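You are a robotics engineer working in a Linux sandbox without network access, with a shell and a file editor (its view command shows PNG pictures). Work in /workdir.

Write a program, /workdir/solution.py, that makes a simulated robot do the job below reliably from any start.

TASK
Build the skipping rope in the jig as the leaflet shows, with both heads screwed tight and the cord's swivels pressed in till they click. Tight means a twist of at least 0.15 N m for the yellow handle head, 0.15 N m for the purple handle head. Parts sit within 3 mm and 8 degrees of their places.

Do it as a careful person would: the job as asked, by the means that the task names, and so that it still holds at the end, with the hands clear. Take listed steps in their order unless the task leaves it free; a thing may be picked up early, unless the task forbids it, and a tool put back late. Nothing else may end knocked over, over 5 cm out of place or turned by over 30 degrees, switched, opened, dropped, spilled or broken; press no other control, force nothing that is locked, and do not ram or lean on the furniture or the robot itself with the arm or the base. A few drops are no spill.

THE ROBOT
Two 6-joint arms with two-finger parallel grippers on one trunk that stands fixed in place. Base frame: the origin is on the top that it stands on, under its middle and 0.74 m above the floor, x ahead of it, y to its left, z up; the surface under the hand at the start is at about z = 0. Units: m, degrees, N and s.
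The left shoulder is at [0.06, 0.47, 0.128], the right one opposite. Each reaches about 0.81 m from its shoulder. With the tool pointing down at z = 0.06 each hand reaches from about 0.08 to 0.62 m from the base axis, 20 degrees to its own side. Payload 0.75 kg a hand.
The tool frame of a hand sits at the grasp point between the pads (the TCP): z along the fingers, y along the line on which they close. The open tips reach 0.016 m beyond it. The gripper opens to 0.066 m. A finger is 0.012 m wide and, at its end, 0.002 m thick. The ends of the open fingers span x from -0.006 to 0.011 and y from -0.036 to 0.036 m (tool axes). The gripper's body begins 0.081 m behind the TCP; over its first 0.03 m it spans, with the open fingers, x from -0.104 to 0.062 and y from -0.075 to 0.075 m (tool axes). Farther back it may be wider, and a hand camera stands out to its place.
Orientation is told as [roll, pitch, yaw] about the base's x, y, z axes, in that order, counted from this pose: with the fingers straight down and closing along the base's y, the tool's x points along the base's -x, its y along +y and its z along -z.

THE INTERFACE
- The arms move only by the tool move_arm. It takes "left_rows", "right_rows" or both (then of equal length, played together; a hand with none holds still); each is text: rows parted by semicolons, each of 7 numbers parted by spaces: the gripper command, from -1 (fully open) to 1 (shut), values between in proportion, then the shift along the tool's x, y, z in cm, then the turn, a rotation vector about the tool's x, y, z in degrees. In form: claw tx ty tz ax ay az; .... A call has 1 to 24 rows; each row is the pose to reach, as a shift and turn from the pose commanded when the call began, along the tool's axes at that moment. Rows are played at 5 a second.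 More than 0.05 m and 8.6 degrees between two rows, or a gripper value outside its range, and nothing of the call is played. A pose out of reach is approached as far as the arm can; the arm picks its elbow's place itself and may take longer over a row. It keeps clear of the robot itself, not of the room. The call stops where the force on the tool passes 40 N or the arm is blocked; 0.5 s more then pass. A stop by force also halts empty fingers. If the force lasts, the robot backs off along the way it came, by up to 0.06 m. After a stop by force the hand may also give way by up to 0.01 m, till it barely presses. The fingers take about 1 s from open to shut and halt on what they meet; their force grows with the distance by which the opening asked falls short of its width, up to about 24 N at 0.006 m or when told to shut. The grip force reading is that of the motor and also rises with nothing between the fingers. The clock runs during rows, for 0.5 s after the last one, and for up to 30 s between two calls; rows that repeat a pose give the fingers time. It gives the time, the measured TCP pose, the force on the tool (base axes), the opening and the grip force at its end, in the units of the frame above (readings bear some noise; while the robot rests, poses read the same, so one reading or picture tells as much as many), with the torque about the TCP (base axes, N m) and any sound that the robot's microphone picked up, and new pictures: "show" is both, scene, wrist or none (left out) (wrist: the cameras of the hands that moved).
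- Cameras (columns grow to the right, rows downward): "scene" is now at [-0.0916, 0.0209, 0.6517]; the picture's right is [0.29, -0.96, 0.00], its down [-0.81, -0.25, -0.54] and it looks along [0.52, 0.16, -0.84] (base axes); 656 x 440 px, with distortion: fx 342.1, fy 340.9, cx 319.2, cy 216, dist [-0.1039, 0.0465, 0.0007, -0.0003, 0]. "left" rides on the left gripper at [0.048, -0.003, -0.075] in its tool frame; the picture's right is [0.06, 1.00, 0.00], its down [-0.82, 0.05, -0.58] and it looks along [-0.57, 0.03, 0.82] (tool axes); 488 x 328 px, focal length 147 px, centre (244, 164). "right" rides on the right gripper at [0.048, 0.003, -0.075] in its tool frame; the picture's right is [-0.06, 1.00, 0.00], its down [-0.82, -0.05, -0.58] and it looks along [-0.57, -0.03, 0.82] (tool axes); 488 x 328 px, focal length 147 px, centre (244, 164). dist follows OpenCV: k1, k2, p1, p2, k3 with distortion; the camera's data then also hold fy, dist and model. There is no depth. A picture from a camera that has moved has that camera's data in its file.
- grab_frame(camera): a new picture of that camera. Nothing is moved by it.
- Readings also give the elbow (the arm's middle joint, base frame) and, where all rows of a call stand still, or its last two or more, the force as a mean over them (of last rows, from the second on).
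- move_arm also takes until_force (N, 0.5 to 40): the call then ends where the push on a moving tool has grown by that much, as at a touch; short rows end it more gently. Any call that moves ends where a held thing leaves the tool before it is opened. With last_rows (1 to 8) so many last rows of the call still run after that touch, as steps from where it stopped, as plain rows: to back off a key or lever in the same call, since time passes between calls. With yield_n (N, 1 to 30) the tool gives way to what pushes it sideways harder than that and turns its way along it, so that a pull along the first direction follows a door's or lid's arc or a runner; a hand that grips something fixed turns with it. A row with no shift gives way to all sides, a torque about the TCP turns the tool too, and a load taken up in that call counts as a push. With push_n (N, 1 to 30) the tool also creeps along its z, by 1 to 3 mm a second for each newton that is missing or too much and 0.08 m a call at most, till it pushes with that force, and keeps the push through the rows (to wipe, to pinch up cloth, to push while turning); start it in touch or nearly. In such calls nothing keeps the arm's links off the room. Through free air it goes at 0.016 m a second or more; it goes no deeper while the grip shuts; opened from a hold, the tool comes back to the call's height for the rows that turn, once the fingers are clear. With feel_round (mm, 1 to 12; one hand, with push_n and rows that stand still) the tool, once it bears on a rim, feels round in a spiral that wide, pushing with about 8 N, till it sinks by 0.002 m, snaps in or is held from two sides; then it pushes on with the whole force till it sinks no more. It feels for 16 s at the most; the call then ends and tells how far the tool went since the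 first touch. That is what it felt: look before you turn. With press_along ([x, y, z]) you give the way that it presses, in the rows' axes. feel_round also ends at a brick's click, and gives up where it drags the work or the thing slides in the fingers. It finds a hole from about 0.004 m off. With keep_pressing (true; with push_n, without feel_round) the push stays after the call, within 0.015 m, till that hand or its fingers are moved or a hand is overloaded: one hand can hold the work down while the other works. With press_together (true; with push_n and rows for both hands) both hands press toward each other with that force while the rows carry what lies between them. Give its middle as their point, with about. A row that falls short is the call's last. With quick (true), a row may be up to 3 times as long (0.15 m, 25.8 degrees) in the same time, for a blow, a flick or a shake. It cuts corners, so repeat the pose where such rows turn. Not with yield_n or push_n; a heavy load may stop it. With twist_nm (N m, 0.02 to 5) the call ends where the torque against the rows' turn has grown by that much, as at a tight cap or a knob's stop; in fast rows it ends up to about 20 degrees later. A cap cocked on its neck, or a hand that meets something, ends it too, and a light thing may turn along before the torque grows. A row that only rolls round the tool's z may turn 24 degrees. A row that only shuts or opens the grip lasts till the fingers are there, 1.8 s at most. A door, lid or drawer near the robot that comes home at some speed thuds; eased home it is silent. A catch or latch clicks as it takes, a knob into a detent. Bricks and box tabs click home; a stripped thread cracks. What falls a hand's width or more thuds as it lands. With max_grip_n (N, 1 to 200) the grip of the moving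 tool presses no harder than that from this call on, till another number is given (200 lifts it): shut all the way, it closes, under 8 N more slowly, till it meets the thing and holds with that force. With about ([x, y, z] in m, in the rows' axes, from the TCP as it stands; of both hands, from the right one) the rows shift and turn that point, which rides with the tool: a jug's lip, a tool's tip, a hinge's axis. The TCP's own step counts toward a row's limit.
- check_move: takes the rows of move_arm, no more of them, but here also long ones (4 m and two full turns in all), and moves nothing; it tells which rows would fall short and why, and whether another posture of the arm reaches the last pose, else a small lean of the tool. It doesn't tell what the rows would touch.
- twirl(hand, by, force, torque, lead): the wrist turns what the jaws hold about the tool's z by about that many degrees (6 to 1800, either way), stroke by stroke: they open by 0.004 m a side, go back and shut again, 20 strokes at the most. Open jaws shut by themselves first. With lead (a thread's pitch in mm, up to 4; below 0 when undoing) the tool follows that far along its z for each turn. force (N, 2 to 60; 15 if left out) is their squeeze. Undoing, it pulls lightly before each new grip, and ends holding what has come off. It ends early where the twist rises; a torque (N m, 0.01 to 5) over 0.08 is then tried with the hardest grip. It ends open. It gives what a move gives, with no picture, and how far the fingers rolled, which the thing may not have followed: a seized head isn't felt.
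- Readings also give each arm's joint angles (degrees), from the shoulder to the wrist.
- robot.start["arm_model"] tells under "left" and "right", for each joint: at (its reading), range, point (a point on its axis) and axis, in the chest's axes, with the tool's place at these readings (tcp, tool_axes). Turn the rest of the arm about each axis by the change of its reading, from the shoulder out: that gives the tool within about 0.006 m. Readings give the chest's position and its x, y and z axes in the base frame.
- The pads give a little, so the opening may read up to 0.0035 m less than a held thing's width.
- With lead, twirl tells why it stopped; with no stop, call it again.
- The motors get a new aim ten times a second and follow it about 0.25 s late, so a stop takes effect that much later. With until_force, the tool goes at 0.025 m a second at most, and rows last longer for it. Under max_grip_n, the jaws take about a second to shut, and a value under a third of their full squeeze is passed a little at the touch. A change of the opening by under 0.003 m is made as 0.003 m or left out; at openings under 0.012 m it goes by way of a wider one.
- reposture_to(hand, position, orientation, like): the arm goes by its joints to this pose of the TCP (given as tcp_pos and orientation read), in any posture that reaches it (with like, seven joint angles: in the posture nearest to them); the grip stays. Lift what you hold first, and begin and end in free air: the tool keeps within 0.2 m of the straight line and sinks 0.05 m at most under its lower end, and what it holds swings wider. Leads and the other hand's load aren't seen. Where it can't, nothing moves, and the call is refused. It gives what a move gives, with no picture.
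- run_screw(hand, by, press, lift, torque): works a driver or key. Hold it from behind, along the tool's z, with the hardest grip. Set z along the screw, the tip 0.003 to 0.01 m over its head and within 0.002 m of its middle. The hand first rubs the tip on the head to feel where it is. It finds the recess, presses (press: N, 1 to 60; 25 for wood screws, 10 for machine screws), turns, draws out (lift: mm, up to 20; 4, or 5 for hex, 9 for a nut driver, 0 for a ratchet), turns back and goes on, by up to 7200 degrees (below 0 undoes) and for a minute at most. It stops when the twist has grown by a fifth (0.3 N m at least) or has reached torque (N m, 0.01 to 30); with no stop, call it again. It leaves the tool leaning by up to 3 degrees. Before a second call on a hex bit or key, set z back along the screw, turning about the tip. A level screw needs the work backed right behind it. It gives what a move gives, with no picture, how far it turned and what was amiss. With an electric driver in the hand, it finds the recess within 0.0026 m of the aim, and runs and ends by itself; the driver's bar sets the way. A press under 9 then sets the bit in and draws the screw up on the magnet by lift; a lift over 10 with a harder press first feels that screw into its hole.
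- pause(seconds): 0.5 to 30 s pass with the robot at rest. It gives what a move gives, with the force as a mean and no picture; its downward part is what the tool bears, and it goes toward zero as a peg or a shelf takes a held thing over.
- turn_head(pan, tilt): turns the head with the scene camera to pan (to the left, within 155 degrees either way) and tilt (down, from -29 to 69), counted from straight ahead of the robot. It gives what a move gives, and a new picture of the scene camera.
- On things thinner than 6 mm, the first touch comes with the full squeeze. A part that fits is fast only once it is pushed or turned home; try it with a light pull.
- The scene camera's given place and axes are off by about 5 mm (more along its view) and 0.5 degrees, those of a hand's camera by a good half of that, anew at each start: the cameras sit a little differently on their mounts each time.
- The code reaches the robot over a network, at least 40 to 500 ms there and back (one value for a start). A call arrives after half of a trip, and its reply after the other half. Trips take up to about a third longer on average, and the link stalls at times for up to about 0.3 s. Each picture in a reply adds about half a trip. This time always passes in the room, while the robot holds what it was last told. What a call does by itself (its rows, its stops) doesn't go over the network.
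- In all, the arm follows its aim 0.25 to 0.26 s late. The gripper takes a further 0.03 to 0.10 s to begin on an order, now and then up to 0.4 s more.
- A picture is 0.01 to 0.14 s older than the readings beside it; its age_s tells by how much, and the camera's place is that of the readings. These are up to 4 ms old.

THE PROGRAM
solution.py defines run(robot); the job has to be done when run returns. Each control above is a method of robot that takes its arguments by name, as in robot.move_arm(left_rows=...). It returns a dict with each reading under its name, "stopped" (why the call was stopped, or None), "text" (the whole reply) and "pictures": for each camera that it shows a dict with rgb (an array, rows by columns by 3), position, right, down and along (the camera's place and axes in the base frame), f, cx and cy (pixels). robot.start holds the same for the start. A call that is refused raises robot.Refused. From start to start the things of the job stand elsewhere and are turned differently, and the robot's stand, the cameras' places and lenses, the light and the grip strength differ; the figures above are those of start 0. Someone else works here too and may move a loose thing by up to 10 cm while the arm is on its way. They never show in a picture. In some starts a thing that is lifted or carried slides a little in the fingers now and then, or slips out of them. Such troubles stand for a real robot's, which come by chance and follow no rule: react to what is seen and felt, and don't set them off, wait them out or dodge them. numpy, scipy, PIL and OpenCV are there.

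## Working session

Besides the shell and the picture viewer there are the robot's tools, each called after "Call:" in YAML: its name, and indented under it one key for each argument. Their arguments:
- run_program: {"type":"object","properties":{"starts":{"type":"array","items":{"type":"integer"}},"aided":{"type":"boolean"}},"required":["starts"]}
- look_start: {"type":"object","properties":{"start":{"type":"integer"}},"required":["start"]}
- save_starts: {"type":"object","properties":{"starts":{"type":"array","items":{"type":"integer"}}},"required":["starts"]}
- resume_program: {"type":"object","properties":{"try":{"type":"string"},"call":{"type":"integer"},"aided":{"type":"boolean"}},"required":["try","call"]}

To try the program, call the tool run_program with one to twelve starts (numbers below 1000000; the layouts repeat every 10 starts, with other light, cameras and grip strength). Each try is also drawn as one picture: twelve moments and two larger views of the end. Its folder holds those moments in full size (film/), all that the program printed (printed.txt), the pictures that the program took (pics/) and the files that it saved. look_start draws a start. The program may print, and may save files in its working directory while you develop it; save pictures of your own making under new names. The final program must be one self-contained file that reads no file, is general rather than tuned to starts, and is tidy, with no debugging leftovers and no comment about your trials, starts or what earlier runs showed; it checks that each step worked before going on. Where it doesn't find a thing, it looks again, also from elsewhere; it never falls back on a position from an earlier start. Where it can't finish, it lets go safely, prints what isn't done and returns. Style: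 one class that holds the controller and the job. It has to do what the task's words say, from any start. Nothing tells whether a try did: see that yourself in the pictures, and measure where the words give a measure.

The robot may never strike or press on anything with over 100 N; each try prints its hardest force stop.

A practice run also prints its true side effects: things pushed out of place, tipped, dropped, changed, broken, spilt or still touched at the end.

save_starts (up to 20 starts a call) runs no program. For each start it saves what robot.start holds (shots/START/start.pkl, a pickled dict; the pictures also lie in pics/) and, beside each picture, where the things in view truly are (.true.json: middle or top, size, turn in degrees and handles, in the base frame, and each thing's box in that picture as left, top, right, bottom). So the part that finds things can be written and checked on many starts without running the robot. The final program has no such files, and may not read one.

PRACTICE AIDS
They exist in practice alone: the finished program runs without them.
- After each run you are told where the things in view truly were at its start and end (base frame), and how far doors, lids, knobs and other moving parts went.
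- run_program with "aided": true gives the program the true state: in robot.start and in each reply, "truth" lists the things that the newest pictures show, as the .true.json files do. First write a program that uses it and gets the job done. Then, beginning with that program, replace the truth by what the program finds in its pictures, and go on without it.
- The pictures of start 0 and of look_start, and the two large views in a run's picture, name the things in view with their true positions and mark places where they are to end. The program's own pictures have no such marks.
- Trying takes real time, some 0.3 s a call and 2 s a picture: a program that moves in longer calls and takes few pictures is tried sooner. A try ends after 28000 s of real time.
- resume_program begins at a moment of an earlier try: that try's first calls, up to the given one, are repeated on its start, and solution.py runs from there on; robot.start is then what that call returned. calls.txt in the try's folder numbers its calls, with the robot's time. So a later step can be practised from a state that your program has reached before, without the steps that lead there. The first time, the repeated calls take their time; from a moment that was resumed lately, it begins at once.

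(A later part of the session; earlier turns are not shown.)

```bash
cd /workdir && cat src/b_est.py
```

```text
class RopeBuilder:
    """The controller of both arms, the estimate of the scene, and the job."""

    def __init__(self, robot):
        self.robot, self.fallen = robot, False
        self.state, self.covariance = np.zeros(0), np.zeros((0, 0))
        self.shake = self.reserve(6)
        self.things, self.furniture = [], [prism(lathe((35, 650)))]
        self.overview = self.new_camera("scene", None, [4 * MM, 4 * MM, 7 * MM] + [0.5 * DEG] * 3)
        self.left, self.right = self.hands = [self.new_hand(side) for side in ("left", "right")]
        self.jig, self.rack = self.new_thing("jig"), self.new_thing("rack")
        self.cores, self.heads, self.swivels = ({colour: self.new_thing(kind, colour) for colour in POCKET}
                                                for kind in ("core", "head", "swivel"))
        for _, kind, colour in STACKING:
            self.new_thing(kind, colour)
        self.take_readings(robot.start)
        for hand in self.hands:
            hand.aim = hand.joints.copy()

    def new_camera(self, name, hand, doubt):
        camera = Record(name=name, kind="camera", parent=hand, slot=self.reserve(6), rest=None,
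                        edge_bias=self.reserve(len(TONES)), balance=None)
        self.forget(camera.slot, doubt)
        self.forget(camera.edge_bias, 0.2)
        self.state[camera.edge_bias] = list(TONES.values())
        return camera

    def new_hand(self, side):
        start = self.robot.start
        model, chest = start["arm_model"][side], np.array(start["chest position"])
        axes = np.array(model["axis"])[JOINTS]
        tool = pose(model["tcp"] + chest, Rotation.from_matrix(np.transpose(model["tool_axes"])).as_matrix())
        hand = Record(name=side, kind="hand", parent=None, slot=self.reserve(9), rest=tool, jaws=OPEN,
                      pivots=np.array(model["point"])[JOINTS] + chest, axes=axes / length(axes)[:, None],
                      rest_joints=np.radians(model["at"])[JOINTS], limits=np.radians(model["range"])[JOINTS])
        self.forget(hand.slot, [0.7 * DEG] * 3 + [2.5 * DEG] * 3 + [5 * MM] * 3)
        hand.camera = self.new_camera(side, hand, [2 * MM] * 3 + [0.3 * DEG] * 3)
        hand.camera.rest = np.linalg.inv(self.reported_tool(hand, start)) @ self.reported_camera(start["pictures"][side])
        return hand

    # -------------------------------------------------------------- kinematics

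    @staticmethod
    def forward(hand, joints):
        """The tool's pose at these joint angles, and the pivots and axes of the joints."""
        frame, pivots, axes = np.eye(4), [], []
        for pivot, axis, angle in zip(hand.pivots, hand.axes, joints - hand.rest_joints):
            pivots.append(apply(frame, pivot))
            axes.append(frame[:3, :3] @ axis)
            rotation = turn(axis * angle)
            frame = frame @ pose(pivot - rotation @ pivot, rotation)
        return frame @ hand.rest, np.array(pivots), np.array(axes)

    def inverse(self, hand, goal, joints):
        """The joint angles near the given ones that reach a pose, or None."""
        for _ in range(25):
            tool, pivots, axes = self.forward(hand, joints)
            error = gap(tool, goal)
            if np.abs(error).max() < 1e-5:
                return joints
            jacobian = np.c_[np.cross(axes, tool[:3, 3] - pivots), axes]
            step = np.linalg.solve(jacobian @ jacobian.T + 1e-7 * np.eye(6), jacobian @ error)
            joints = joints + step * min(1, 0.4 / np.abs(step).max())
        return None

    def joints_for(self, hand, goal, near):
        """The readings at which the tool truly is at the goal, or None."""
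        offsets, shift = np.split(self.state[hand.slot], [6])
        joints = self.inverse(hand, pose(-shift) @ goal, near + offsets)
        return None if joints is None else joints - offsets

    @staticmethod
    def reported_tool(hand, reply):
        rotation = Rotation.from_euler("xyz", reply[hand.name + "_orientation"], degrees=True).as_matrix()
        return pose(reply[hand.name + "_tcp_pos"], rotation) @ pointing((0, 0, 0), 0)

    @staticmethod
    def reported_camera(picture):
        axes = np.transpose([picture["right"], picture["down"], picture["along"]])
        return pose(picture["position"], Rotation.from_matrix(axes).as_matrix())

    def refine_joints(self, hand, tool):
        """Poses are reported more finely than joint angles."""
        joints = self.inverse(hand, tool, hand.joints)
        if joints is not None and np.abs(joints - hand.joints).max() < 2 * DEG:
            hand.joints = joints

    def take_readings(self, reply):
        for hand in self.hands:
            hand.joints = np.radians(reply[hand.name + "_joint angles"])[JOINTS]
            self.refine_joints(hand, self.reported_tool(hand, reply))
            hand.opening = reply[hand.name + "_gripper_width"]
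            hand.force, hand.moment = np.array(reply[hand.name + "_ft_force"]), np.array(reply[hand.name + "_moment"])
        return reply

    # ---------------------------------------------------------------- estimate

    def reserve(self, size):
        self.state = np.r_[self.state, np.zeros(size)]
        self.covariance = np.pad(self.covariance, (0, size))
        return np.arange(len(self.state) - size, len(self.state))

    def forget(self, slot, doubt):
        self.state[slot] = self.covariance[slot] = self.covariance[:, slot] = 0
        self.loosen(slot, doubt)

    def loosen(self, slot, doubt):
        self.covariance[slot, slot] += np.square(doubt)

    def new_thing(self, kind, colour=""):
        thing = Record(name=f"{colour} {kind}".strip(), kind=kind, colour=colour, slot=self.reserve(6),
                       found=False, upset=False, clicked=False, parent=None, support=0.0, shown=0.0)
        self.things.append(thing)
        return thing

    def known(self):
        return [thing for thing in self.things if thing.found]

    def attach(self, thing, parent, rest, doubt):
        """Puts a thing at a pose in its parent's frame; doubt is in mm and degrees along that frame's axes."""
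        thing.found, thing.parent, thing.rest = True, parent, rest
        self.forget(thing.slot, np.multiply(doubt, [MM] * 3 + [DEG] * 3))

    def set_loose(self, thing, place):
        """Notes roughly where a part rests; one that lies may be propped up on something."""
        doubt = [6, 6, 5, 6, 6, 8] if is_lying(place) else [6, 6, 0, 0, 0, 8 * (thing.kind == "core")]
        self.attach(thing, None, place, doubt)
        thing.upset |= is_lying(place)

    def lose(self, thing):
        """Notes that a part is gone, and that things may have fallen over."""
        thing.found, thing.parent = False, None
        thing.upset = self.fallen = True

    def jolt_rack(self, thing):
        """Allows for the rack, which stands loose, having shifted while one of its parts was handled."""
        if (thing.kind, thing.colour) in RACK_SLOTS:
            self.loosen(self.rack.slot[[0, 1, 5]], [2.5 * MM, 2.5 * MM, DEG])

    def hand_over(self, thing, parent, doubt):
        """Gives a thing another parent and leaves it where it is."""
        self.attach(thing, parent, np.linalg.inv(self.where(parent)) @ self.where(thing), doubt)

    def local(self, node, change=0):
        """A node's pose in its parent's frame."""
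        values = self.state[node.slot] + change
        if node.kind == "hand":
            return pose(values[6:]) @ self.forward(node, node.joints + values[:6])[0]
        if node.kind == "camera":
            return node.rest @ moved(np.eye(4), values + self.state[self.shake])
        return moved(node.rest, values)

    def where(self, node):
        """The estimated pose of a thing, a hand or a camera."""
        if node is None:
            return np.eye(4)
        return self.where(node.parent) @ self.local(node)

    def sway(self, node):
        """How a node moves with each entry of the state: shift at the origin and rotation, 6 x n."""
        if node is None:
            return np.zeros((6, len(self.state)))
        sway, parent = self.sway(node.parent), self.where(node.parent)
        back = np.linalg.inv(parent @ self.local(node))
        for index, nudge in zip(node.slot, 1e-6 * np.eye(len(node.slot))):
            change = parent @ self.local(node, nudge) @ back
            sway[:, index] = 1e6 * change[[0, 1, 2, 2, 0, 1], [3, 3, 3, 1, 2, 0]]
        if node.kind == "camera":
            sway[:, self.shake] = sway[:, node.slot]
        return sway

    # ------------------------------------------------------------------ vision

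    def snap(self, camera):
        """Takes a picture, balanced in colour on the table."""
        picture = self.robot.grab_frame(camera=camera.name)["pictures"][camera.name]
        if camera.parent:
            self.refine_joints(camera.parent, self.reported_camera(picture) @ np.linalg.inv(camera.rest))
        else:
            camera.rest = self.reported_camera(picture)
        self.forget(self.shake, [0.15 * MM] * 3 + [0.05 * DEG] * 3)
        view = Record(camera=camera, image=picture["rgb"].astype(np.float32),
                      focal=np.array([picture["f"], picture.get("fy", picture["f"])]),
                      centre=np.array([picture["cx"], picture["cy"]]) - 0.5, distortion=picture.get("dist", np.zeros(5)))
        if camera.balance is None:
            table = block(range(150, 520, 10), range(-300, 600, 10), (0,))
            pixels = project(view, apply(np.linalg.inv(self.where(camera)), table))
            colours = sample(view.image, pixels[None, in_picture(view, pixels)])[0]
            colours = colours[colours[:, 1] > 80]
            camera.balance = np.float32([0.895, 1, 1.08] / np.median(colours / colours[:, 1:2], axis=0))
        view.image *= camera.balance
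        return view

    def pieces(self):
        """Every convex piece in the scene: its owner, its points in the owner's frame, and its tone."""
        for thing in self.known():
            for points, tone in SHAPES[thing.kind]:
                if thing.kind == "ring" and thing.parent and thing.parent.kind == "hand":
                    across = self.local(thing)[1, :3]
                    points = points + np.outer(points @ across, across) * (thing.parent.opening / (29 * MM) - 1)
                yield thing, points, thing.colour if tone == "own" else tone
        for hand in self.hands:
            for mirror in ([1, 1, 1], [1, -1, 1]):
                yield hand, (FINGER + [0, hand.opening / 2, 0]) * mirror, "dark"
                yield hand, (KNUCKLE + [0, hand.opening / 2, 0]) * mirror, None
            yield hand, PALM, None
            tool, pivots, _ = self.forward(hand, hand.joints)
            for link in ([1, 2], [2, 4]):
                ends = apply(np.linalg.inv(tool), pivots[link])
                yield hand, (ends[:, None] + block(*[(-28, 28)] * 3)).reshape(-1, 3), None

    def traces(self, view):
        """The whole outline of every piece in front of the camera."""
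        back, places, traced = np.linalg.inv(self.where(view.camera)), {}, []
        for owner, points, tone in self.pieces():
            if id(owner) not in places:
                places[id(owner)] = back @ self.where(owner)
            points = apply(places[id(owner)], points)
            if points[:, 2].min() > 15 * MM:
                outline = trace(view, points)
                outline.owner, outline.tone, outline.place = owner, tone, places[id(owner)]
                traced.append(outline)
        return traced

    @staticmethod
    def hides(other, outline):
        """Whether one piece may cover another's edge, or blend with it."""
        first, second = other.owner, outline.owner
        if other is outline or np.any(other.low > outline.high + 2) or np.any(other.high < outline.low - 2):
            return False
        if other.tone == outline.tone and outline.tone in POCKET:
            return not (first.kind == second.kind == "ring" and first.parent and first.parent is second.parent)
        if first is second or first.kind in FOOTPRINTS:
            return False
        if second.parent is first and second.kind in ("ring", "counter"):
            return other.depth < outline.depth + 30 * MM and np.ptp(other.spots, axis=0).max() > 40 * MM
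        return second.kind in FOOTPRINTS or other.depth < outline.depth or other.tone == second.colour

    def visible(self, view, outline, traced):
        """Which points of an outline the picture should show as a clean edge."""
        owner, holder = outline.owner, outline.owner.parent
        clear = in_picture(view, outline.pixels)
        if outline.tone is None or not clear.any():
            return clear & False
        heights = apply(np.linalg.inv(outline.place), outline.spots)[:, 2]
        if owner.kind == "hand":
            return clear & (np.abs(heights + 7 * MM) < 20 * MM) & (owner is view.camera.parent and owner.jaws > 40 * MM)
        if holder and holder.kind in FOOTPRINTS:
            clear &= heights + owner.rest[2, 3] > HEIGHT[holder.kind] - MM
        for other in traced:
            if other.tone == "bore":
                if outline.tone == "bore" and other.owner is owner and other is not outline:
                    clear &= (outside(other, outline.pixels) < -4) & (not holder or holder.kind == "hand")
            elif self.hides(other, outline):
                clear &= outside(other, outline.pixels) > 2
        return clear

    def outlines(self, view):
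        """The edges that the picture should show, with how their pixels depend on the state."""
        eye, eye_sway, traced = self.where(view.camera), self.sway(view.camera), self.traces(view)
        sways, shown = {}, []
        for outline in traced:
            owner, clear = outline.owner, self.visible(view, outline, traced)
            if clear.sum() < 5:
                continue
            if id(owner) not in sways:
                sways[id(owner)] = self.sway(owner) - eye_sway
            spots, pixels, normals = outline.spots[clear], outline.pixels[clear], outline.normals[clear]
            slope = np.stack([(project(view, spots + 1e-6 * axis) - pixels) * 1e6 for axis in eye[:3, :3]], -1)
            lever = np.concatenate([slope, np.cross(apply(eye, spots)[:, None], slope)], -1)
            tone, normals = (owner.colour, -normals) if outline.tone == "bore" else (outline.tone, normals)
            shown.append(Record(owner=owner, tone=tone, pixels=pixels, normals=normals, lever=lever,
                                sway=sways[id(owner)], whole=len(clear) * (outline.tone != "bore"),
                                scale=view.focal[0] / outline.depth))
        return shown

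    def align(self, view):
        """Finds a rough fit among random draws from the estimate, where the doubt is too wide for edges."""
        outlines = [o for o in self.outlines(view) if o.tone not in ("any", "dark")]
        if not outlines:
            return
        values, vectors = np.linalg.eigh(self.covariance)
< truncated lines 283-317 >
...found / (noise ** 2 + edges ** 2)
                # The points of one outline share small errors, from the picture and from the shape's model.
                upright = outline.normals[:, 1:] ** [0, 1, 2]
                shared = np.c_[0.13 * outline.normals, np.full(len(edges), 0.13), 0.15 * MM * outline.scale * upright]
                weighted = shared * weights[:, None]
                weights = np.diag(weights) - weighted @ np.linalg.solve(np.eye(6) + shared.T @ weighted, weighted.T)
                lever = np.c_[np.einsum("pi,pij->pj", outline.normals, outline.lever), np.ones(len(edges))]
                sway = np.vstack([outline.sway, unit[bias]])
                information += sway.T @ (lever.T @ weights @ lever) @ sway
                pull += sway.T @ (lever.T @ weights @ edges)
            covariance = np.linalg.solve(unit + self.covariance @ information, self.covariance)
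            self.state = prior + covariance @ (pull + information @ (self.state - prior))
        self.covariance = (covariance + covariance.T) / 2
        for thing in self.things:
            agreeing, clear, whole = counts.get(id(thing), (0, 0, 1))
            thing.support, thing.shown = agreeing / max(clear, 1), clear / max(whole, 1)
        return view

    def look(self, camera):
        """Takes a picture and fits it; loose parts that are not where they were are sought in it."""
        view = self.snap(camera)
        for hand in self.hands:
            self.loosen(hand.slot[:6], 0.006 * DEG)
        before = self.state.copy(), self.covariance.copy()
        self.fit(view)
        held = camera.parent and self.held(camera.parent)
        if held and held.support < 0.75:
            before = self.allow_for_slide(view, held, before)
        for thing in self.known():
            if self.is_loose(thing) and thing.shown > 0.6 and thing.support < 0.45:
                distance = length(gap(self.where(camera), self.where(thing))[:3])
                thing.found = view.focal[0] * 30 * MM / distance < 16
        finds = self.recognise(view)
        if finds:
            self.state, self.covariance = before
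            for thing, place in finds:
                self.set_loose(thing, place)
            self.fit(view)
        return view

    def allow_for_slide(self, view, thing, before):
        """Fits again as if a held part had slid, and keeps that if it agrees better; returns the prior that holds."""
        support = thing.support
        self.state, self.covariance = before[0].copy(), before[1].copy()
        self.loosen(thing.slot[:5], [2 * MM, 0.3 * MM, 5 * MM, 0.5 * DEG, 2 * DEG])
        loosened = self.state.copy(), self.covariance.copy()
        self.fit(view)
        if thing.support > support + 0.15:
            return loosened
        self.state, self.covariance = before
        self.fit(view)
        return before

    def find_spin(self, hand, core):
        """Finds how a held core's square foot is turned, by trying it all ways against a picture."""
        view, place, results = self.snap(hand.camera), self.local(core), []
        before = self.state, self.covariance
        for angle in range(-40, 41, 10):
            self.state, self.covariance = before[0].copy(), before[1].copy()
            self.attach(core, hand, place @ spun(angle), [1.5, 1.5, 1.5, 3, 2, 3])
            self.fit(view)
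            results.append((core.support, core.rest, self.state, self.covariance))
        _, core.rest, self.state, self.covariance = max(results, key=lambda result: result[0])

    def other(self, hand):
        return self.right if hand is self.left else self.left

    def held(self, hand):
        return next((thing for thing in self.things if thing.parent is hand), None)

    @staticmethod
    def is_loose(thing):
        return thing.parent is None and thing.kind in GRIPS

    # ------------------------------------------------------------------ search

    def from_above(self, view, image, height):
        """A picture as it would look from straight above if all that it shows were at one height."""
        points = apply(np.linalg.inv(self.where(view.camera)), TABLE + height * UP)
        pixels = project(view, points)
        return sample(np.float32(image), pixels) * (in_picture(view, pixels) & (points[..., 2] > MM))

    def find_fixture(self, view, fixture):
        """Looks for the jig or the rack by its footprint."""
        footprint = FOOTPRINTS[fixture.kind]
        layers = [np.min([self.from_above(view, tone_of(view.image, tone), z * MM) for z in heights], 0)
                  for tone, heights, *_ in footprint]
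        around = np.stack(np.meshgrid(*[np.arange(-136, 137, 2)] * 2, indexing="ij"), -1)
        best = 0.4
        for heading in np.arange(-180, 180, 3) * DEG:
            scores = 1
            for layer, (_, _, middle, half, radius, wall) in zip(layers, footprint):
                beyond = np.abs(around @ turn(heading * UP)[:2, :2] - middle) - half
                out = length(np.maximum(beyond, 0)) + np.minimum(beyond.max(-1), 0) - radius
                inner, outer = (out < -1) & (out > -wall), (out > 2) & (out < 7)
                scores = scores * np.sqrt(np.maximum(sum_over(layer, inner / inner.sum() - outer / outer.sum()), 0))
            if scores.max() > best:
                best, spot = scores.max(), TABLE.reshape(-1, 3)[scores.argmax()]
                self.attach(fixture, None, standing(spot, heading), [10, 10, 0, 0, 0, 3])

    def boards(self, view, free):
        """The leaflets: large white things, which lean back from where they meet the table."""
        white, yellow, purple = (self.from_above(view, tone_of(view.image, tone) * free, 0) > 0.5
                                 for tone in ("white", "yellow", "purple"))
        printed = np.uint8(mean_over(white | yellow | purple, disc(4)) > 0.5)
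        large = cv2.morphologyEx(printed, cv2.MORPH_OPEN, np.ones((33, 33)))
        count, labels = cv2.connectedComponents(large)
        return [prism(TABLE[labels == label], top=0.3, taper=0.25)
                for label in range(1, count) if white[labels == label].mean() > 0.5]

    @staticmethod
    def attitudes(kind):
        """The ways in which a part can stand, and those in which it can lie, with its middle over the origin."""
        radius = 12 * MM if kind == "core" else SHAPES[kind][0][0][:, 0].max()
        lying = pose(radius * UP, turn([0, (94 if kind == "core" else 90) * DEG, 0])) @ pose(-HEIGHT[kind] / 2 * UP)
        headings = range(0, 180 if kind in ("ring", "counter") else 360, 6 if kind == "core" else 15)
        rolls = (0, 90, 180) if kind == "swivel" else (0,)
        return ([spun(heading) for heading in {"core": range(0, 90, 15), "swivel": ()}.get(kind, (0,))],
                [spun(heading) @ lying @ spun(roll) for heading in headings for roll in rolls])

    def floor_under(self, eye, spot):
        """The point on the table or on a fixture that a low part rests on, if it is seen in line with a spot."""
        for fixture in (self.jig, self.rack):
            top = prism(apply(self.where(fixture), SHAPES[fixture.kind][0][0]))
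            if outside(top, in_line(eye, spot, top.top + LOW)) < 0:
                return in_line(eye, spot, top.top + LOW) - LOW * UP
        return in_line(eye, spot, LOW) - LOW * UP

    def match(self, view, level, free, spot, kind, ways):
        """Compares the colour round a spot with a part's silhouettes: the best score, its floor point and attitude."""
        eye, size, middle = self.where(view.camera), 130 if kind == "core" else 48, HEIGHT[kind] / 2 * UP
        floor = self.floor_under(eye[:3, 3], spot)
        ray = floor + apply(ways[0], middle) - eye[:3, 3]
        facing = pose(eye[:3, 3], Rotation.align_vectors([ray], [UP])[0].as_matrix())
        rays = np.stack(np.meshgrid(*[np.arange(-size, size + 1) * MM] * 2, [length(ray)]), -1)[:, :, 0]
        pixels = project(view, apply(np.linalg.inv(eye) @ facing, rays))
        seen = sample(free, pixels) * in_picture(view, pixels)
        patch, results = sample(level, pixels) * seen, []
        for way in ways:
            place = np.linalg.inv(facing) @ pose(floor) @ way
            mask, bore = np.zeros(seen.shape, np.uint8), int(kind == "ring")
            for points, tone in SHAPES[kind]:
                points, piece = apply(place, points), 0 * mask
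                paint(piece, points[:, :2] / points[:, 2:] * length(ray) / MM + size, 1)
                mask, bore = mask | piece * (tone == "own"), bore * piece if tone == "bore" else bore
            blurred = cv2.GaussianBlur(np.float32(mask * (1 - bore)), (0, 0), length(ray) / view.focal[0] / MM + 0.5)
            around, scores = sum_over(patch ** 2, cv2.dilate(mask, disc(9))) + 1, 0
            for edge in (0.5, 0.7):     # blur makes some colours look smaller
                model = np.clip(0.5 + 2 * (blurred - edge), 0, 1)
                whole = around + sum_over(0.35 + 0.65 * seen, model ** 2)
                scores = np.maximum(scores, 2 * sum_over(patch, model) / whole)
            scores *= length(rays[..., :2]) < 0.45 * size * MM
            over = apply(way, middle)[2]
            sighted = in_line(eye[:3, 3], apply(facing, rays.reshape(-1, 3)[scores.argmax()]), floor[2] + over)
            results.append((scores.max(), sighted - over * UP, way))
        return max(results, key=lambda result: result[0])

    def guesses(self, view, level, free, spot, kind):
        """The best pose of a part that stands at a patch of colour, and of one that lies there, with their scores."""
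        eye = self.where(view.camera)[:3, 3]
        close = length(spot - eye) < 1.3 * MM * view.focal[0]
        may_lie = {"core": eye[2] > 0.26, "swivel": True}.get(kind, self.fallen and close)
        for ways, odds in zip(self.attitudes(kind), (1, 0.98 * may_lie)):
            if ways and odds:
                first = np.r_[in_line(eye, spot, apply(ways[0], HEIGHT[kind] / 2 * UP)[2])[:2], LOW]
                _, floor, way = self.match(view, level, free, first, kind, ways)
                score, floor, way = self.match(view, level, free, floor + LOW * UP, kind, [way])
                yield odds * score, pose(floor) @ way

    def unexplained(self, view, tones=None):
        """A mask of the picture without the known things; of the fixtures only pieces in these tones count."""
        taken = np.zeros(view.image.shape[:2], np.uint8)
        for outline in self.traces(view):
            if tones is None or outline.owner.kind not in FOOTPRINTS or outline.tone in tones:
                paint(taken, outline.corners, 1)
        return np.float32(1 - cv2.dilate(taken, disc(2)))

    def recognise(self, view):
        """Seeks the missing parts among the patches of colour that no known thing explains: [(part, pose)]."""
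        missing = [thing for thing in self.things if thing.kind in GRIPS and not thing.found]
        if not missing:
            return []
        boards, eye, candidates = self.boards(view, self.unexplained(view)), self.where(view.camera), []
        for colour in sorted({thing.colour for thing in missing}):
            level = cv2.medianBlur(tone_of(view.image, colour), 3)
            if colour == "yellow":      # of which the wood has a tinge
                level = np.where(self.unexplained(view, ["wood"]), level, np.maximum(2.5 * level - 1.5, 0))
            free = self.unexplained(view, None if colour == "white" else [colour])
            for board in boards:
                paint(free, project(view, apply(np.linalg.inv(eye), board.corners)), 0)
            density = mean_over(mean_over(self.from_above(view, level * free, LOW), disc(7)), disc(2))
            peaks = (density > 0.35) & (density == cv2.dilate(density, disc(12)))
            peaks &= length(TABLE - eye[:3, 3]) < view.focal[0] * 30 * MM / 9
            for spot in TABLE[peaks & (density < 0.9999)] + LOW * UP:
                if all(outside(board, spot) > 0 for board in self.furniture):
                    for kind in sorted({thing.kind for thing in missing if thing.colour == colour}):
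                        candidates += [(*guess, kind, colour) for guess in self.guesses(view, level, free, spot, kind)]
        finds, spots = [], []
        for score, place, kind, colour in sorted(candidates, key=lambda candidate: -candidate[0]):
            if score < 0.82:
                break
            spot = apply(place, HEIGHT[kind] / 2 * UP)
            takers = [thing for thing in missing if (thing.kind, thing.colour) == (kind, colour)]
            if takers and all(length(spot - other) > 24 * MM for other in spots):
                missing = [thing for thing in missing if thing is not takers[0]]
                finds.append((takers[0], place))
                spots.append(spot)
        return finds

    def colours(self, view, thing, points):
        """The picture's colours at a two-dimensional array of points on a thing."""
        place = np.linalg.inv(self.where(view.camera)) @ self.where(thing)
        return sample(view.image, project(view, apply(place, points)))

    def is_upside_down(self, view, thing):
        """Whether a head shows its wide thread, or a swivel its shiny pin, at the other end than was thought."""
        sight = apply(np.linalg.inv(self.where(thing)), self.where(view.camera)[:3, 3]) - HEIGHT[thing.kind] / 2 * UP
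        if thing.kind == "head" and abs(sight[2]) > 0.55 * length(sight):
            end = 38 * (sight[2] > 0)
            inner, outer = np.median(self.colours(view, thing, [lathe((5.2, end)), lathe((10.5, end))]).mean(-1), 1)
            return inner < 0.78 * outer if end else inner > 0.88 * outer
        if thing.kind == "swivel":
            colours = self.colours(view, thing, [lathe((3.5, z)) for z in (*range(1, 7), *range(33, 39))])
            grey = 1 - np.maximum(tone_of(colours, "yellow"), tone_of(colours, "purple"))
            levels = colours.mean(-1) / np.average(colours.mean(-1), weights=grey ** 4 + 1e-3) - 1
            sheen = np.sqrt(np.mean(grey ** 4 * levels ** 2, 1))
            DBG.append((np.median(sheen[:6]), np.median(sheen[6:])))
            return np.median(sheen[6:]) > np.median(sheen[:6]) + 0.1
        return False

    def read_display(self, view, counter):
        """The heading in which one looks straight at the counter's dark display, or None if an edge of it is hidden."""
        place = self.where(counter)
        angles = bearing(apply(np.linalg.inv(place), self.where(view.camera)[:3, 3])) + np.arange(-62, 63) * DEG
        wall = np.array([[[17 * np.cos(a), 17 * np.sin(a), z] for z in range(8, 27)] for a in angles]) * MM
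        levels = np.percentile(self.colours(view, counter, wall).mean(-1), 30, axis=1)
        rises = np.convolve(np.log(levels + 5), np.sign(np.arange(7, -8, -1)) / 7, "valid")
        scores = np.maximum(-rises[:-42], 0) * np.maximum(rises[42:], 0)
        return bearing(place[:, 0]) + angles[28 + scores.argmax()] + np.pi if scores.max() > 0.2 ** 2 else None
```

```bash
cd /workdir && sed -n 278,322p src/b_est.py; cat src/c_move.py
```

```text
        """Finds a rough fit among random draws from the estimate, where the doubt is too wide for edges."""
        outlines = [o for o in self.outlines(view) if o.tone not in ("any", "dark")]
        if not outlines:
            return
        values, vectors = np.linalg.eigh(self.covariance)
        root = vectors * np.sqrt(np.maximum(values, 0))
        drift = np.concatenate([o.lever[::3] @ (o.sway @ root) for o in outlines])
        if np.percentile(np.sqrt(np.square(drift).sum((1, 2))), 97) < 1.5:
            return
        modes = np.linalg.svd(drift.reshape(-1, len(root)), full_matrices=False)[2][:6].T
        pixels, normals = (np.concatenate([getattr(o, key)[::3] for o in outlines]) for key in ("pixels", "normals"))
        tones = np.concatenate([[o.tone] * len(o.pixels[::3]) for o in outlines])
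        best, random = np.zeros(6), np.random.default_rng(0)
        for spread, blur in ((1.3, 3.0), (0.5, 2.5), (0.25, 2.0), (0.12, 1.5), (0.06, 1.0)):
            draws = best + spread * np.r_[np.zeros((1, 6)), random.standard_normal((1200, 6))]
            trial = pixels + np.moveaxis(drift @ modes @ draws.T, -1, 0)
            scores = -0.15 * np.square(draws).sum(1)
            for tone in set(tones):
                level, mine = cv2.GaussianBlur(tone_of(view.image, tone), (0, 0), blur), tones == tone
                step = 1.3 * blur * normals[mine]
                scores += (sample(level, trial[:, mine] - step) - sample(level, trial[:, mine] + step)).sum(1)
            best = draws[scores.argmax()]
        self.state = self.state + root @ modes @ best

    def fit(self, view):
        """Updates the estimate from a picture, and notes for each thing how much of it shows and agrees."""
        prior, unit = self.state.copy(), np.eye(len(self.state))
        self.align(view)
        for reach in (5.0, 3.0, 2.0, 1.5):
            information, pull, counts = 0 * unit, 0 * prior, {}
            for outline in self.outlines(view):
                bias = view.camera.edge_bias[list(TONES).index(outline.tone)]
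                outline.pixels = outline.pixels + self.state[bias] * outline.normals
                edges, found = find_edges(view.image, outline, reach)
                tally = [np.sum(found & (np.abs(edges) < 1)), len(found), outline.whole]
                counts[id(outline.owner)] = counts.get(id(outline.owner), 0) + np.array(tally)
                if found.mean() < 0.4:
                    continue
                noise = 0.25 * reach
                weights = found / (noise ** 2 + edges ** 2)
                # The points of one outline share small errors, from the picture and from the shape's model.
                upright = outline.normals[:, 1:] ** [0, 1, 2]
                shared = np.c_[0.13 * outline.normals, np.full(len(edges), 0.13), 0.15 * MM * outline.scale * upright]
                weighted = shared * weights[:, None]
                weights = np.diag(weights) - weighted @ np.linalg.solve(np.eye(6) + shared.T @ weighted, weighted.T)
    # ------------------------------------------------------------------ motion

    def rows(self, hand, aims):
        """The rows that lead an arm through a list of joint aims."""
        origin = np.linalg.inv(self.forward(hand, hand.aim)[0])
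        rows = []
        for aim in aims:
            step = gap(np.eye(4), origin @ self.forward(hand, aim)[0])
            rows.append(" ".join(f"{v:.4f}" for v in (1 - 2 * hand.jaws / OPEN, *step[:3] * 100, *step[3:] / DEG)))
        return {hand.name + "_rows": ";".join(rows)}

    def clears_robot(self, hand, tool, margin):
        """Whether the arm stays off the robot's own body with the tool there, or by a margin nearer its shoulder."""
        inward = (hand.pivots[0] - tool[:3, 3]) * [1, 1, 0]
        joints = self.posture(hand, pose(margin * inward / length(inward)) @ tool)
        return joints is not None and "would meet" not in self.robot.check_move(**self.rows(hand, [joints]))["text"]

    def play(self, hand, aims, **options):
        """Sends an arm through a list of joint aims."""
        reply, held = self.take_readings(self.robot.move_arm(**self.rows(hand, aims), **options)), self.held(hand)
        stop = reply["stopped"] or ("out of reach" if "out of reach" in reply["text"] else None)
        hand.aim = hand.joints if stop else aims[-1]
        if held and held.kind == "swivel":
            held.clicked |= "snap" in reply["text"] or "click" in reply["text"]
        if stop and "torque" not in stop:
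            raise RuntimeError(f"the {hand.name} hand stopped: {stop}")
        if held and not self.has_grip(hand):
            raise RuntimeError(f"the {held.name} has slipped out of the fingers")
        return reply

    @staticmethod
    def has_grip(hand):
        return hand.opening > 10 * MM

    def follow(self, hand, track, **options):
        """Moves an arm along joint readings, aiming ahead by what the joints' friction takes."""
        track = np.array([hand.joints, *track])
        lead, aims = np.clip(hand.aim - hand.joints, -FRICTION / 2, FRICTION / 2), []
        for before, joints in zip(track, track[1:]):
            lead = np.clip(lead + 8 * (joints - before), -0.8 * FRICTION, 0.8 * FRICTION)
            aims.append(joints + lead)
        reply = self.play(hand, aims, **options)
        if not reply["stopped"]:
            missed = hand.joints - track[-1]
            hand.aim = hand.aim + 0.6 * missed * (np.abs(lead) > 0.75 * FRICTION) * (np.abs(missed).max() < 4 * DEG)
        return reply

    @staticmethod
    def heading_of(hand, tool):
        """A tool's heading, counted so that it lies within half a turn of the arm's own direction."""
        outward = bearing(tool[:3, 3] - hand.pivots[0])
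        return outward + wrapped(bearing(tool[:, 1]) - 90 * DEG - outward)

    def line(self, hand, start, goal):
        """Closely spaced tool poses from one pose to another."""
        spin = self.heading_of(hand, goal) - self.heading_of(hand, start)
        step = gap(start, moved(goal, np.r_[0, 0, 0, -spin * UP]))
        count = int(max(length(step[:3]) / (12 * MM), (abs(spin) + length(step[3:])) / (6 * DEG))) + 2
        return [moved(moved(start, share * step), np.r_[0, 0, 0, share * spin * UP]) for share in np.linspace(0, 1, count)]

    def route(self, hand, tools, pace=30 * MM, **options):
        """Moves through closely spaced tool poses, easing in and out."""
        track, rows = [hand.joints], [0.0]
        for before, tool in zip(tools, tools[1:]):
            track.append(self.joints_for(hand, tool, np.maximum(track[-1], [-9, -9, BENT, -9, -9, -9])))
            if track[-1] is None:
                raise RuntimeError(f"the {hand.name} hand cannot reach {tool[:3, 3].round(3)}")
            step = gap(before, tool)
            rows.append(rows[-1] + 1.6 * max(length(step[:3]) / pace, length(step[3:]) / (7 * DEG), 1e-6))
        calls = int(rows[-1] / 22) + 1
        shares = (1 - np.cos(np.linspace(0, np.pi, int(rows[-1] / calls) + 3)[1:])) / 2
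        for call in range(calls):
            joints = [np.interp((call + shares) * rows[-1] / calls, rows, column) for column in np.transpose(track)]
            reply = self.follow(hand, np.transpose(joints), **options)
        return reply

    def glide(self, hand, goal, pace=30 * MM, **options):
        return self.route(hand, self.line(hand, self.where(hand), goal), pace, **options)

    def body(self, hand, jaws):
        """Points on a hand and on what it holds, in the tool's frame."""
        held = [apply(self.local(thing), points[::len(points) // 32 + 1])
                for thing in self.known() if thing.parent is hand for points, _ in SHAPES[thing.kind]]
        return np.vstack([GRIPPER, JAW + [0, jaws / 2, 0], (JAW + [0, jaws / 2, 0]) * [1, -1, 1], *held])

    def obstacles(self, hand, *exempt):
        """What stands on the table, as upright prisms."""
        prisms = list(self.furniture)
        for thing in self.known():
            if thing.parent is not hand and not any(thing is other for other in exempt):
                place = self.where(thing)
                prisms += [prism(apply(place, points[::3 if len(points) > 8 else 1]))
                           for points, tone in SHAPES[thing.kind] if tone in ("own", "wood", None)]
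        return prisms

    @staticmethod
    def room(points, obstacles):
        """The least distance between points and obstacles, up to 40 mm."""
        least = 40 * MM
        for obstacle in obstacles:
            low = points[points[:, 2] < obstacle.top + least]
            least = np.maximum(outside(obstacle, low), low[:, 2] - obstacle.top).min(initial=least)
        return least

    def round_furniture(self, hand, start, goal, body):
        """Tool poses from start to goal that swerve round what is tall."""
        tools = self.line(hand, start, goal)
        for tall in 2 * self.furniture:
            depths = ramped([max(0, 3 * MM - self.room(apply(tool, body), [tall])) for tool in tools])
            deepest = tools[depths.argmax()][:, 3]
            away = tall.walls[(tall.walls @ deepest).argmax(), :3] * [1, 1, 0]
            tools = [pose(depth * away) @ tool for tool, depth in zip(tools, depths)]
        return self.line(hand, start, tools[0]) + tools[1:-1] + self.line(hand, tools[-1], goal)

    def over_things(self, hand, tools, body, margin=18 * MM):
        """Tool poses raised into one arch that clears the table and the things on it."""
        points = np.array([apply(tool, body) for tool in tools])
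        lifts = np.maximum(margin - points[..., 2].min(1), 0)
        for obstacle in self.obstacles(hand)[len(self.furniture):]:
            needed = (obstacle.top + margin - points[..., 2]) * (outside(obstacle, points) < margin)
            lifts = np.maximum(lifts, needed.max(1))
        heights = lifts + np.array(tools)[:, 2, 3]
        heights = ramped(np.minimum(np.maximum.accumulate(heights), np.maximum.accumulate(heights[::-1])[::-1]))
        return [raised(tool, height - tool[2, 3]) for tool, height in zip(tools, heights)]

    def within_reach(self, hand, tool):
        """A tool pose, leaning as much farther out or in as the arm needs to get there with its wrist bent."""
        axis = np.cross(tool[:3, 2], tool[:3, 3] - hand.pivots[0])
        for lean in sorted(range(-30, 50, 2), key=abs):
            leaning = moved(tool, np.r_[0, 0, 0, lean * DEG * axis / length(axis)])
            if self.is_easy(hand, self.posture(hand, leaning)):
                return leaning
        return tool

    def travel(self, hand, goal):
        """Goes to the goal: round what is tall, and just high enough over everything else."""
        start, body = self.where(hand), self.body(hand, hand.opening)
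        across = self.round_furniture(hand, start, goal, body)
        for _ in range(2):
            across = [self.within_reach(hand, tool) for tool in self.over_things(hand, across, body)]
        for leg in (self.line(hand, start, across[0]), across, self.line(hand, across[-1], goal)):
            if leg is across or np.abs(gap(leg[0], leg[-1])).max() > MM:
                self.route(hand, leg)

    def nudge(self, hand, change):
        """Turns some joints by small angles, while friction holds the others."""
        before, lead = hand.joints, hand.aim - hand.joints
        way = np.sign(change) * (np.abs(change) > 0.05 * DEG)
        lead = np.where(way, way * np.maximum(way * lead, 0.6 * FRICTION), np.clip(lead, -FRICTION / 3, FRICTION / 3))
        self.play(hand, [before + lead + share * change * np.abs(way) for share in (0.2, 0.6, 1)])
        sliding = way * (hand.joints - before) > 0.07 * DEG
        hand.aim = hand.aim + 0.6 * sliding * (hand.joints + 0.8 * way * FRICTION - hand.aim)

    def settle(self, hand, goal, point=(0, 0, 0), within=MM, slack=1.2 * MM):
        """Brings a point that rides with the tool to where it is at the goal, with some slack in the shoulder."""
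        target = self.joints_for(hand, goal, hand.joints)
        for _ in range(14):
            error = apply(goal, point) - apply(self.where(hand), point)
            levers = self.levers(hand, point)
            change = target - hand.joints
            rough = np.abs(change) > np.array([0.25, 9, 0.35, 0.9, 0.9, 1.0]) * DEG
            change *= rough * [1, 0, 1, 0, 0, 1]
            change[[1, 3, 4]] = np.linalg.solve(levers[[1, 3, 4]].T, error - change @ levers)
            sink = change[1] * levers[1]
            if not rough.any() and length(error - sink) < within and length(sink) < slack:
                break
            change[1] *= length(sink) > 0.8 * slack
            self.nudge(hand, change)
            if hand.force[2] > 15:
                self.relax(hand)
                break

    def levers(self, hand, point):
        """How a point that rides with the tool moves with each joint."""
        tool, pivots, axes = self.forward(hand, hand.joints)
        return np.cross(axes, apply(tool, point) - pivots)

    def set_jaws(self, hand, width, force=200):
        """Opens or shuts the fingers, with the arm relaxed."""
        hand.jaws = width
        return self.play(hand, [hand.joints] * (2 if width else 5), max_grip_n=force)

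    def posture(self, hand, tool):
        """The joint readings for a tool pose with the elbow up, or None."""
        outward = bearing(tool[:3, 3] - hand.pivots[0])
        swing, roll = np.sign(hand.axes[[0, 5], 2]) * [outward, self.heading_of(hand, tool) - outward]
        return self.joints_for(hand, tool, np.array([swing, 0.3, 1.2, 0, 1.2, roll]))

    @staticmethod
    def is_easy(hand, joints, bent=BENT):
        """Whether there is a posture, and it keeps off the ends of the joints' ranges."""
        return (joints is not None and min(joints[2], joints[4]) > bent
                and np.min([joints - hand.limits[:, 0], hand.limits[:, 1] - joints]) > 4 * DEG)

    def strain(self, hand, tool):
        """How awkward it is for an arm to hold the tool so; infinite where it cannot."""
        joints = self.posture(hand, tool)
        if not self.is_easy(hand, joints, 22 * DEG):
            return np.inf
        return (25 * DEG / joints[2]) ** 2 + (25 * DEG / joints[4]) ** 2 + joints[3] ** 2 + 0.1 * joints[5] ** 2

    def cost(self, hand, tool, body, obstacles, wanted=9 * MM):
        """How awkward and crowded a tool pose is, with the way there and the lift after; infinite if it will not do."""
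        strain = max(self.strain(hand, raised(tool, lift)) for lift in (0, LIFT))
        if (strain == np.inf or apply(tool, GRIPPER)[:, 2].min() < 10 * MM
                or not self.is_easy(hand, self.posture(hand, tool @ pose(-STAND_OFF * UP)))):
            return np.inf
        room = self.room(np.vstack([apply(tool, body - back * UP) for back in (0, STAND_OFF / 2, STAND_OFF)]),
                         [each for each in obstacles if outside(each, tool[:3, 3]) < 0.25])
        return np.inf if room < -MM else strain + 5 * max(0, 1 - room / wanted) ** 2

    def dip(self, hand, depth, force):
        """Lowers a held part by the shoulder alone, till it is that deep, meets that force or clicks; returns the depth."""
        down = np.eye(6)[1] / -self.levers(hand, (0, 0, 0))[1, 2]
        start, height, sunk = hand.joints, self.where(hand)[2, 3], 0.0
        aim = start + np.clip(hand.aim - start, -FRICTION / 3, FRICTION / 3)
        aim[1] = start[1] + 0.6 * FRICTION[1] * np.sign(down[1])
        for _ in range(int(depth / MM + 2 * force) + 4):
            aim, before = aim + np.where(down, 1.2 * MM * down, 0.7 * (start - hand.joints)), sunk
            self.play(hand, [aim] * 3)
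            sunk = height - self.where(hand)[2, 3]
            if sunk > depth or self.held(hand).clicked or (hand.force[2] > force and sunk - before < 0.6 * MM):
                break
        return sunk

    def relax(self, hand):
        """Eases off until an arm no longer presses."""
        self.play(hand, np.linspace(hand.aim, hand.joints, 7)[1:])

    def roll(self, hand, angle, step=20 * DEG, **options):
        """Turns the last joint alone, till the tool is that far anticlockwise of the arm's own direction."""
        last = np.r_[hand.aim[:5], angle * np.sign(hand.axes[5, 2])]
        count = min(24, int(abs(last[5] - hand.aim[5]) / step) + 1)
        return self.play(hand, np.linspace(hand.aim, last, count + 1)[1:], **options)

    @staticmethod
    def around(hand, reach, swing):
        """A spot on the table, that far from an arm's shoulder and swung that many degrees toward the other arm."""
        return hand.pivots[0] * [1, 1, 0] + reach * spun(-np.sign(hand.pivots[0, 1]) * swing)[:3, 0]

    def outward(self, hand, position, turned=0.0, lean=0.0):
        """A tool pose that heads away from the arm's shoulder."""
        return pointing(position, bearing(position - hand.pivots[0]) + turned * DEG, lean * DEG)
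```

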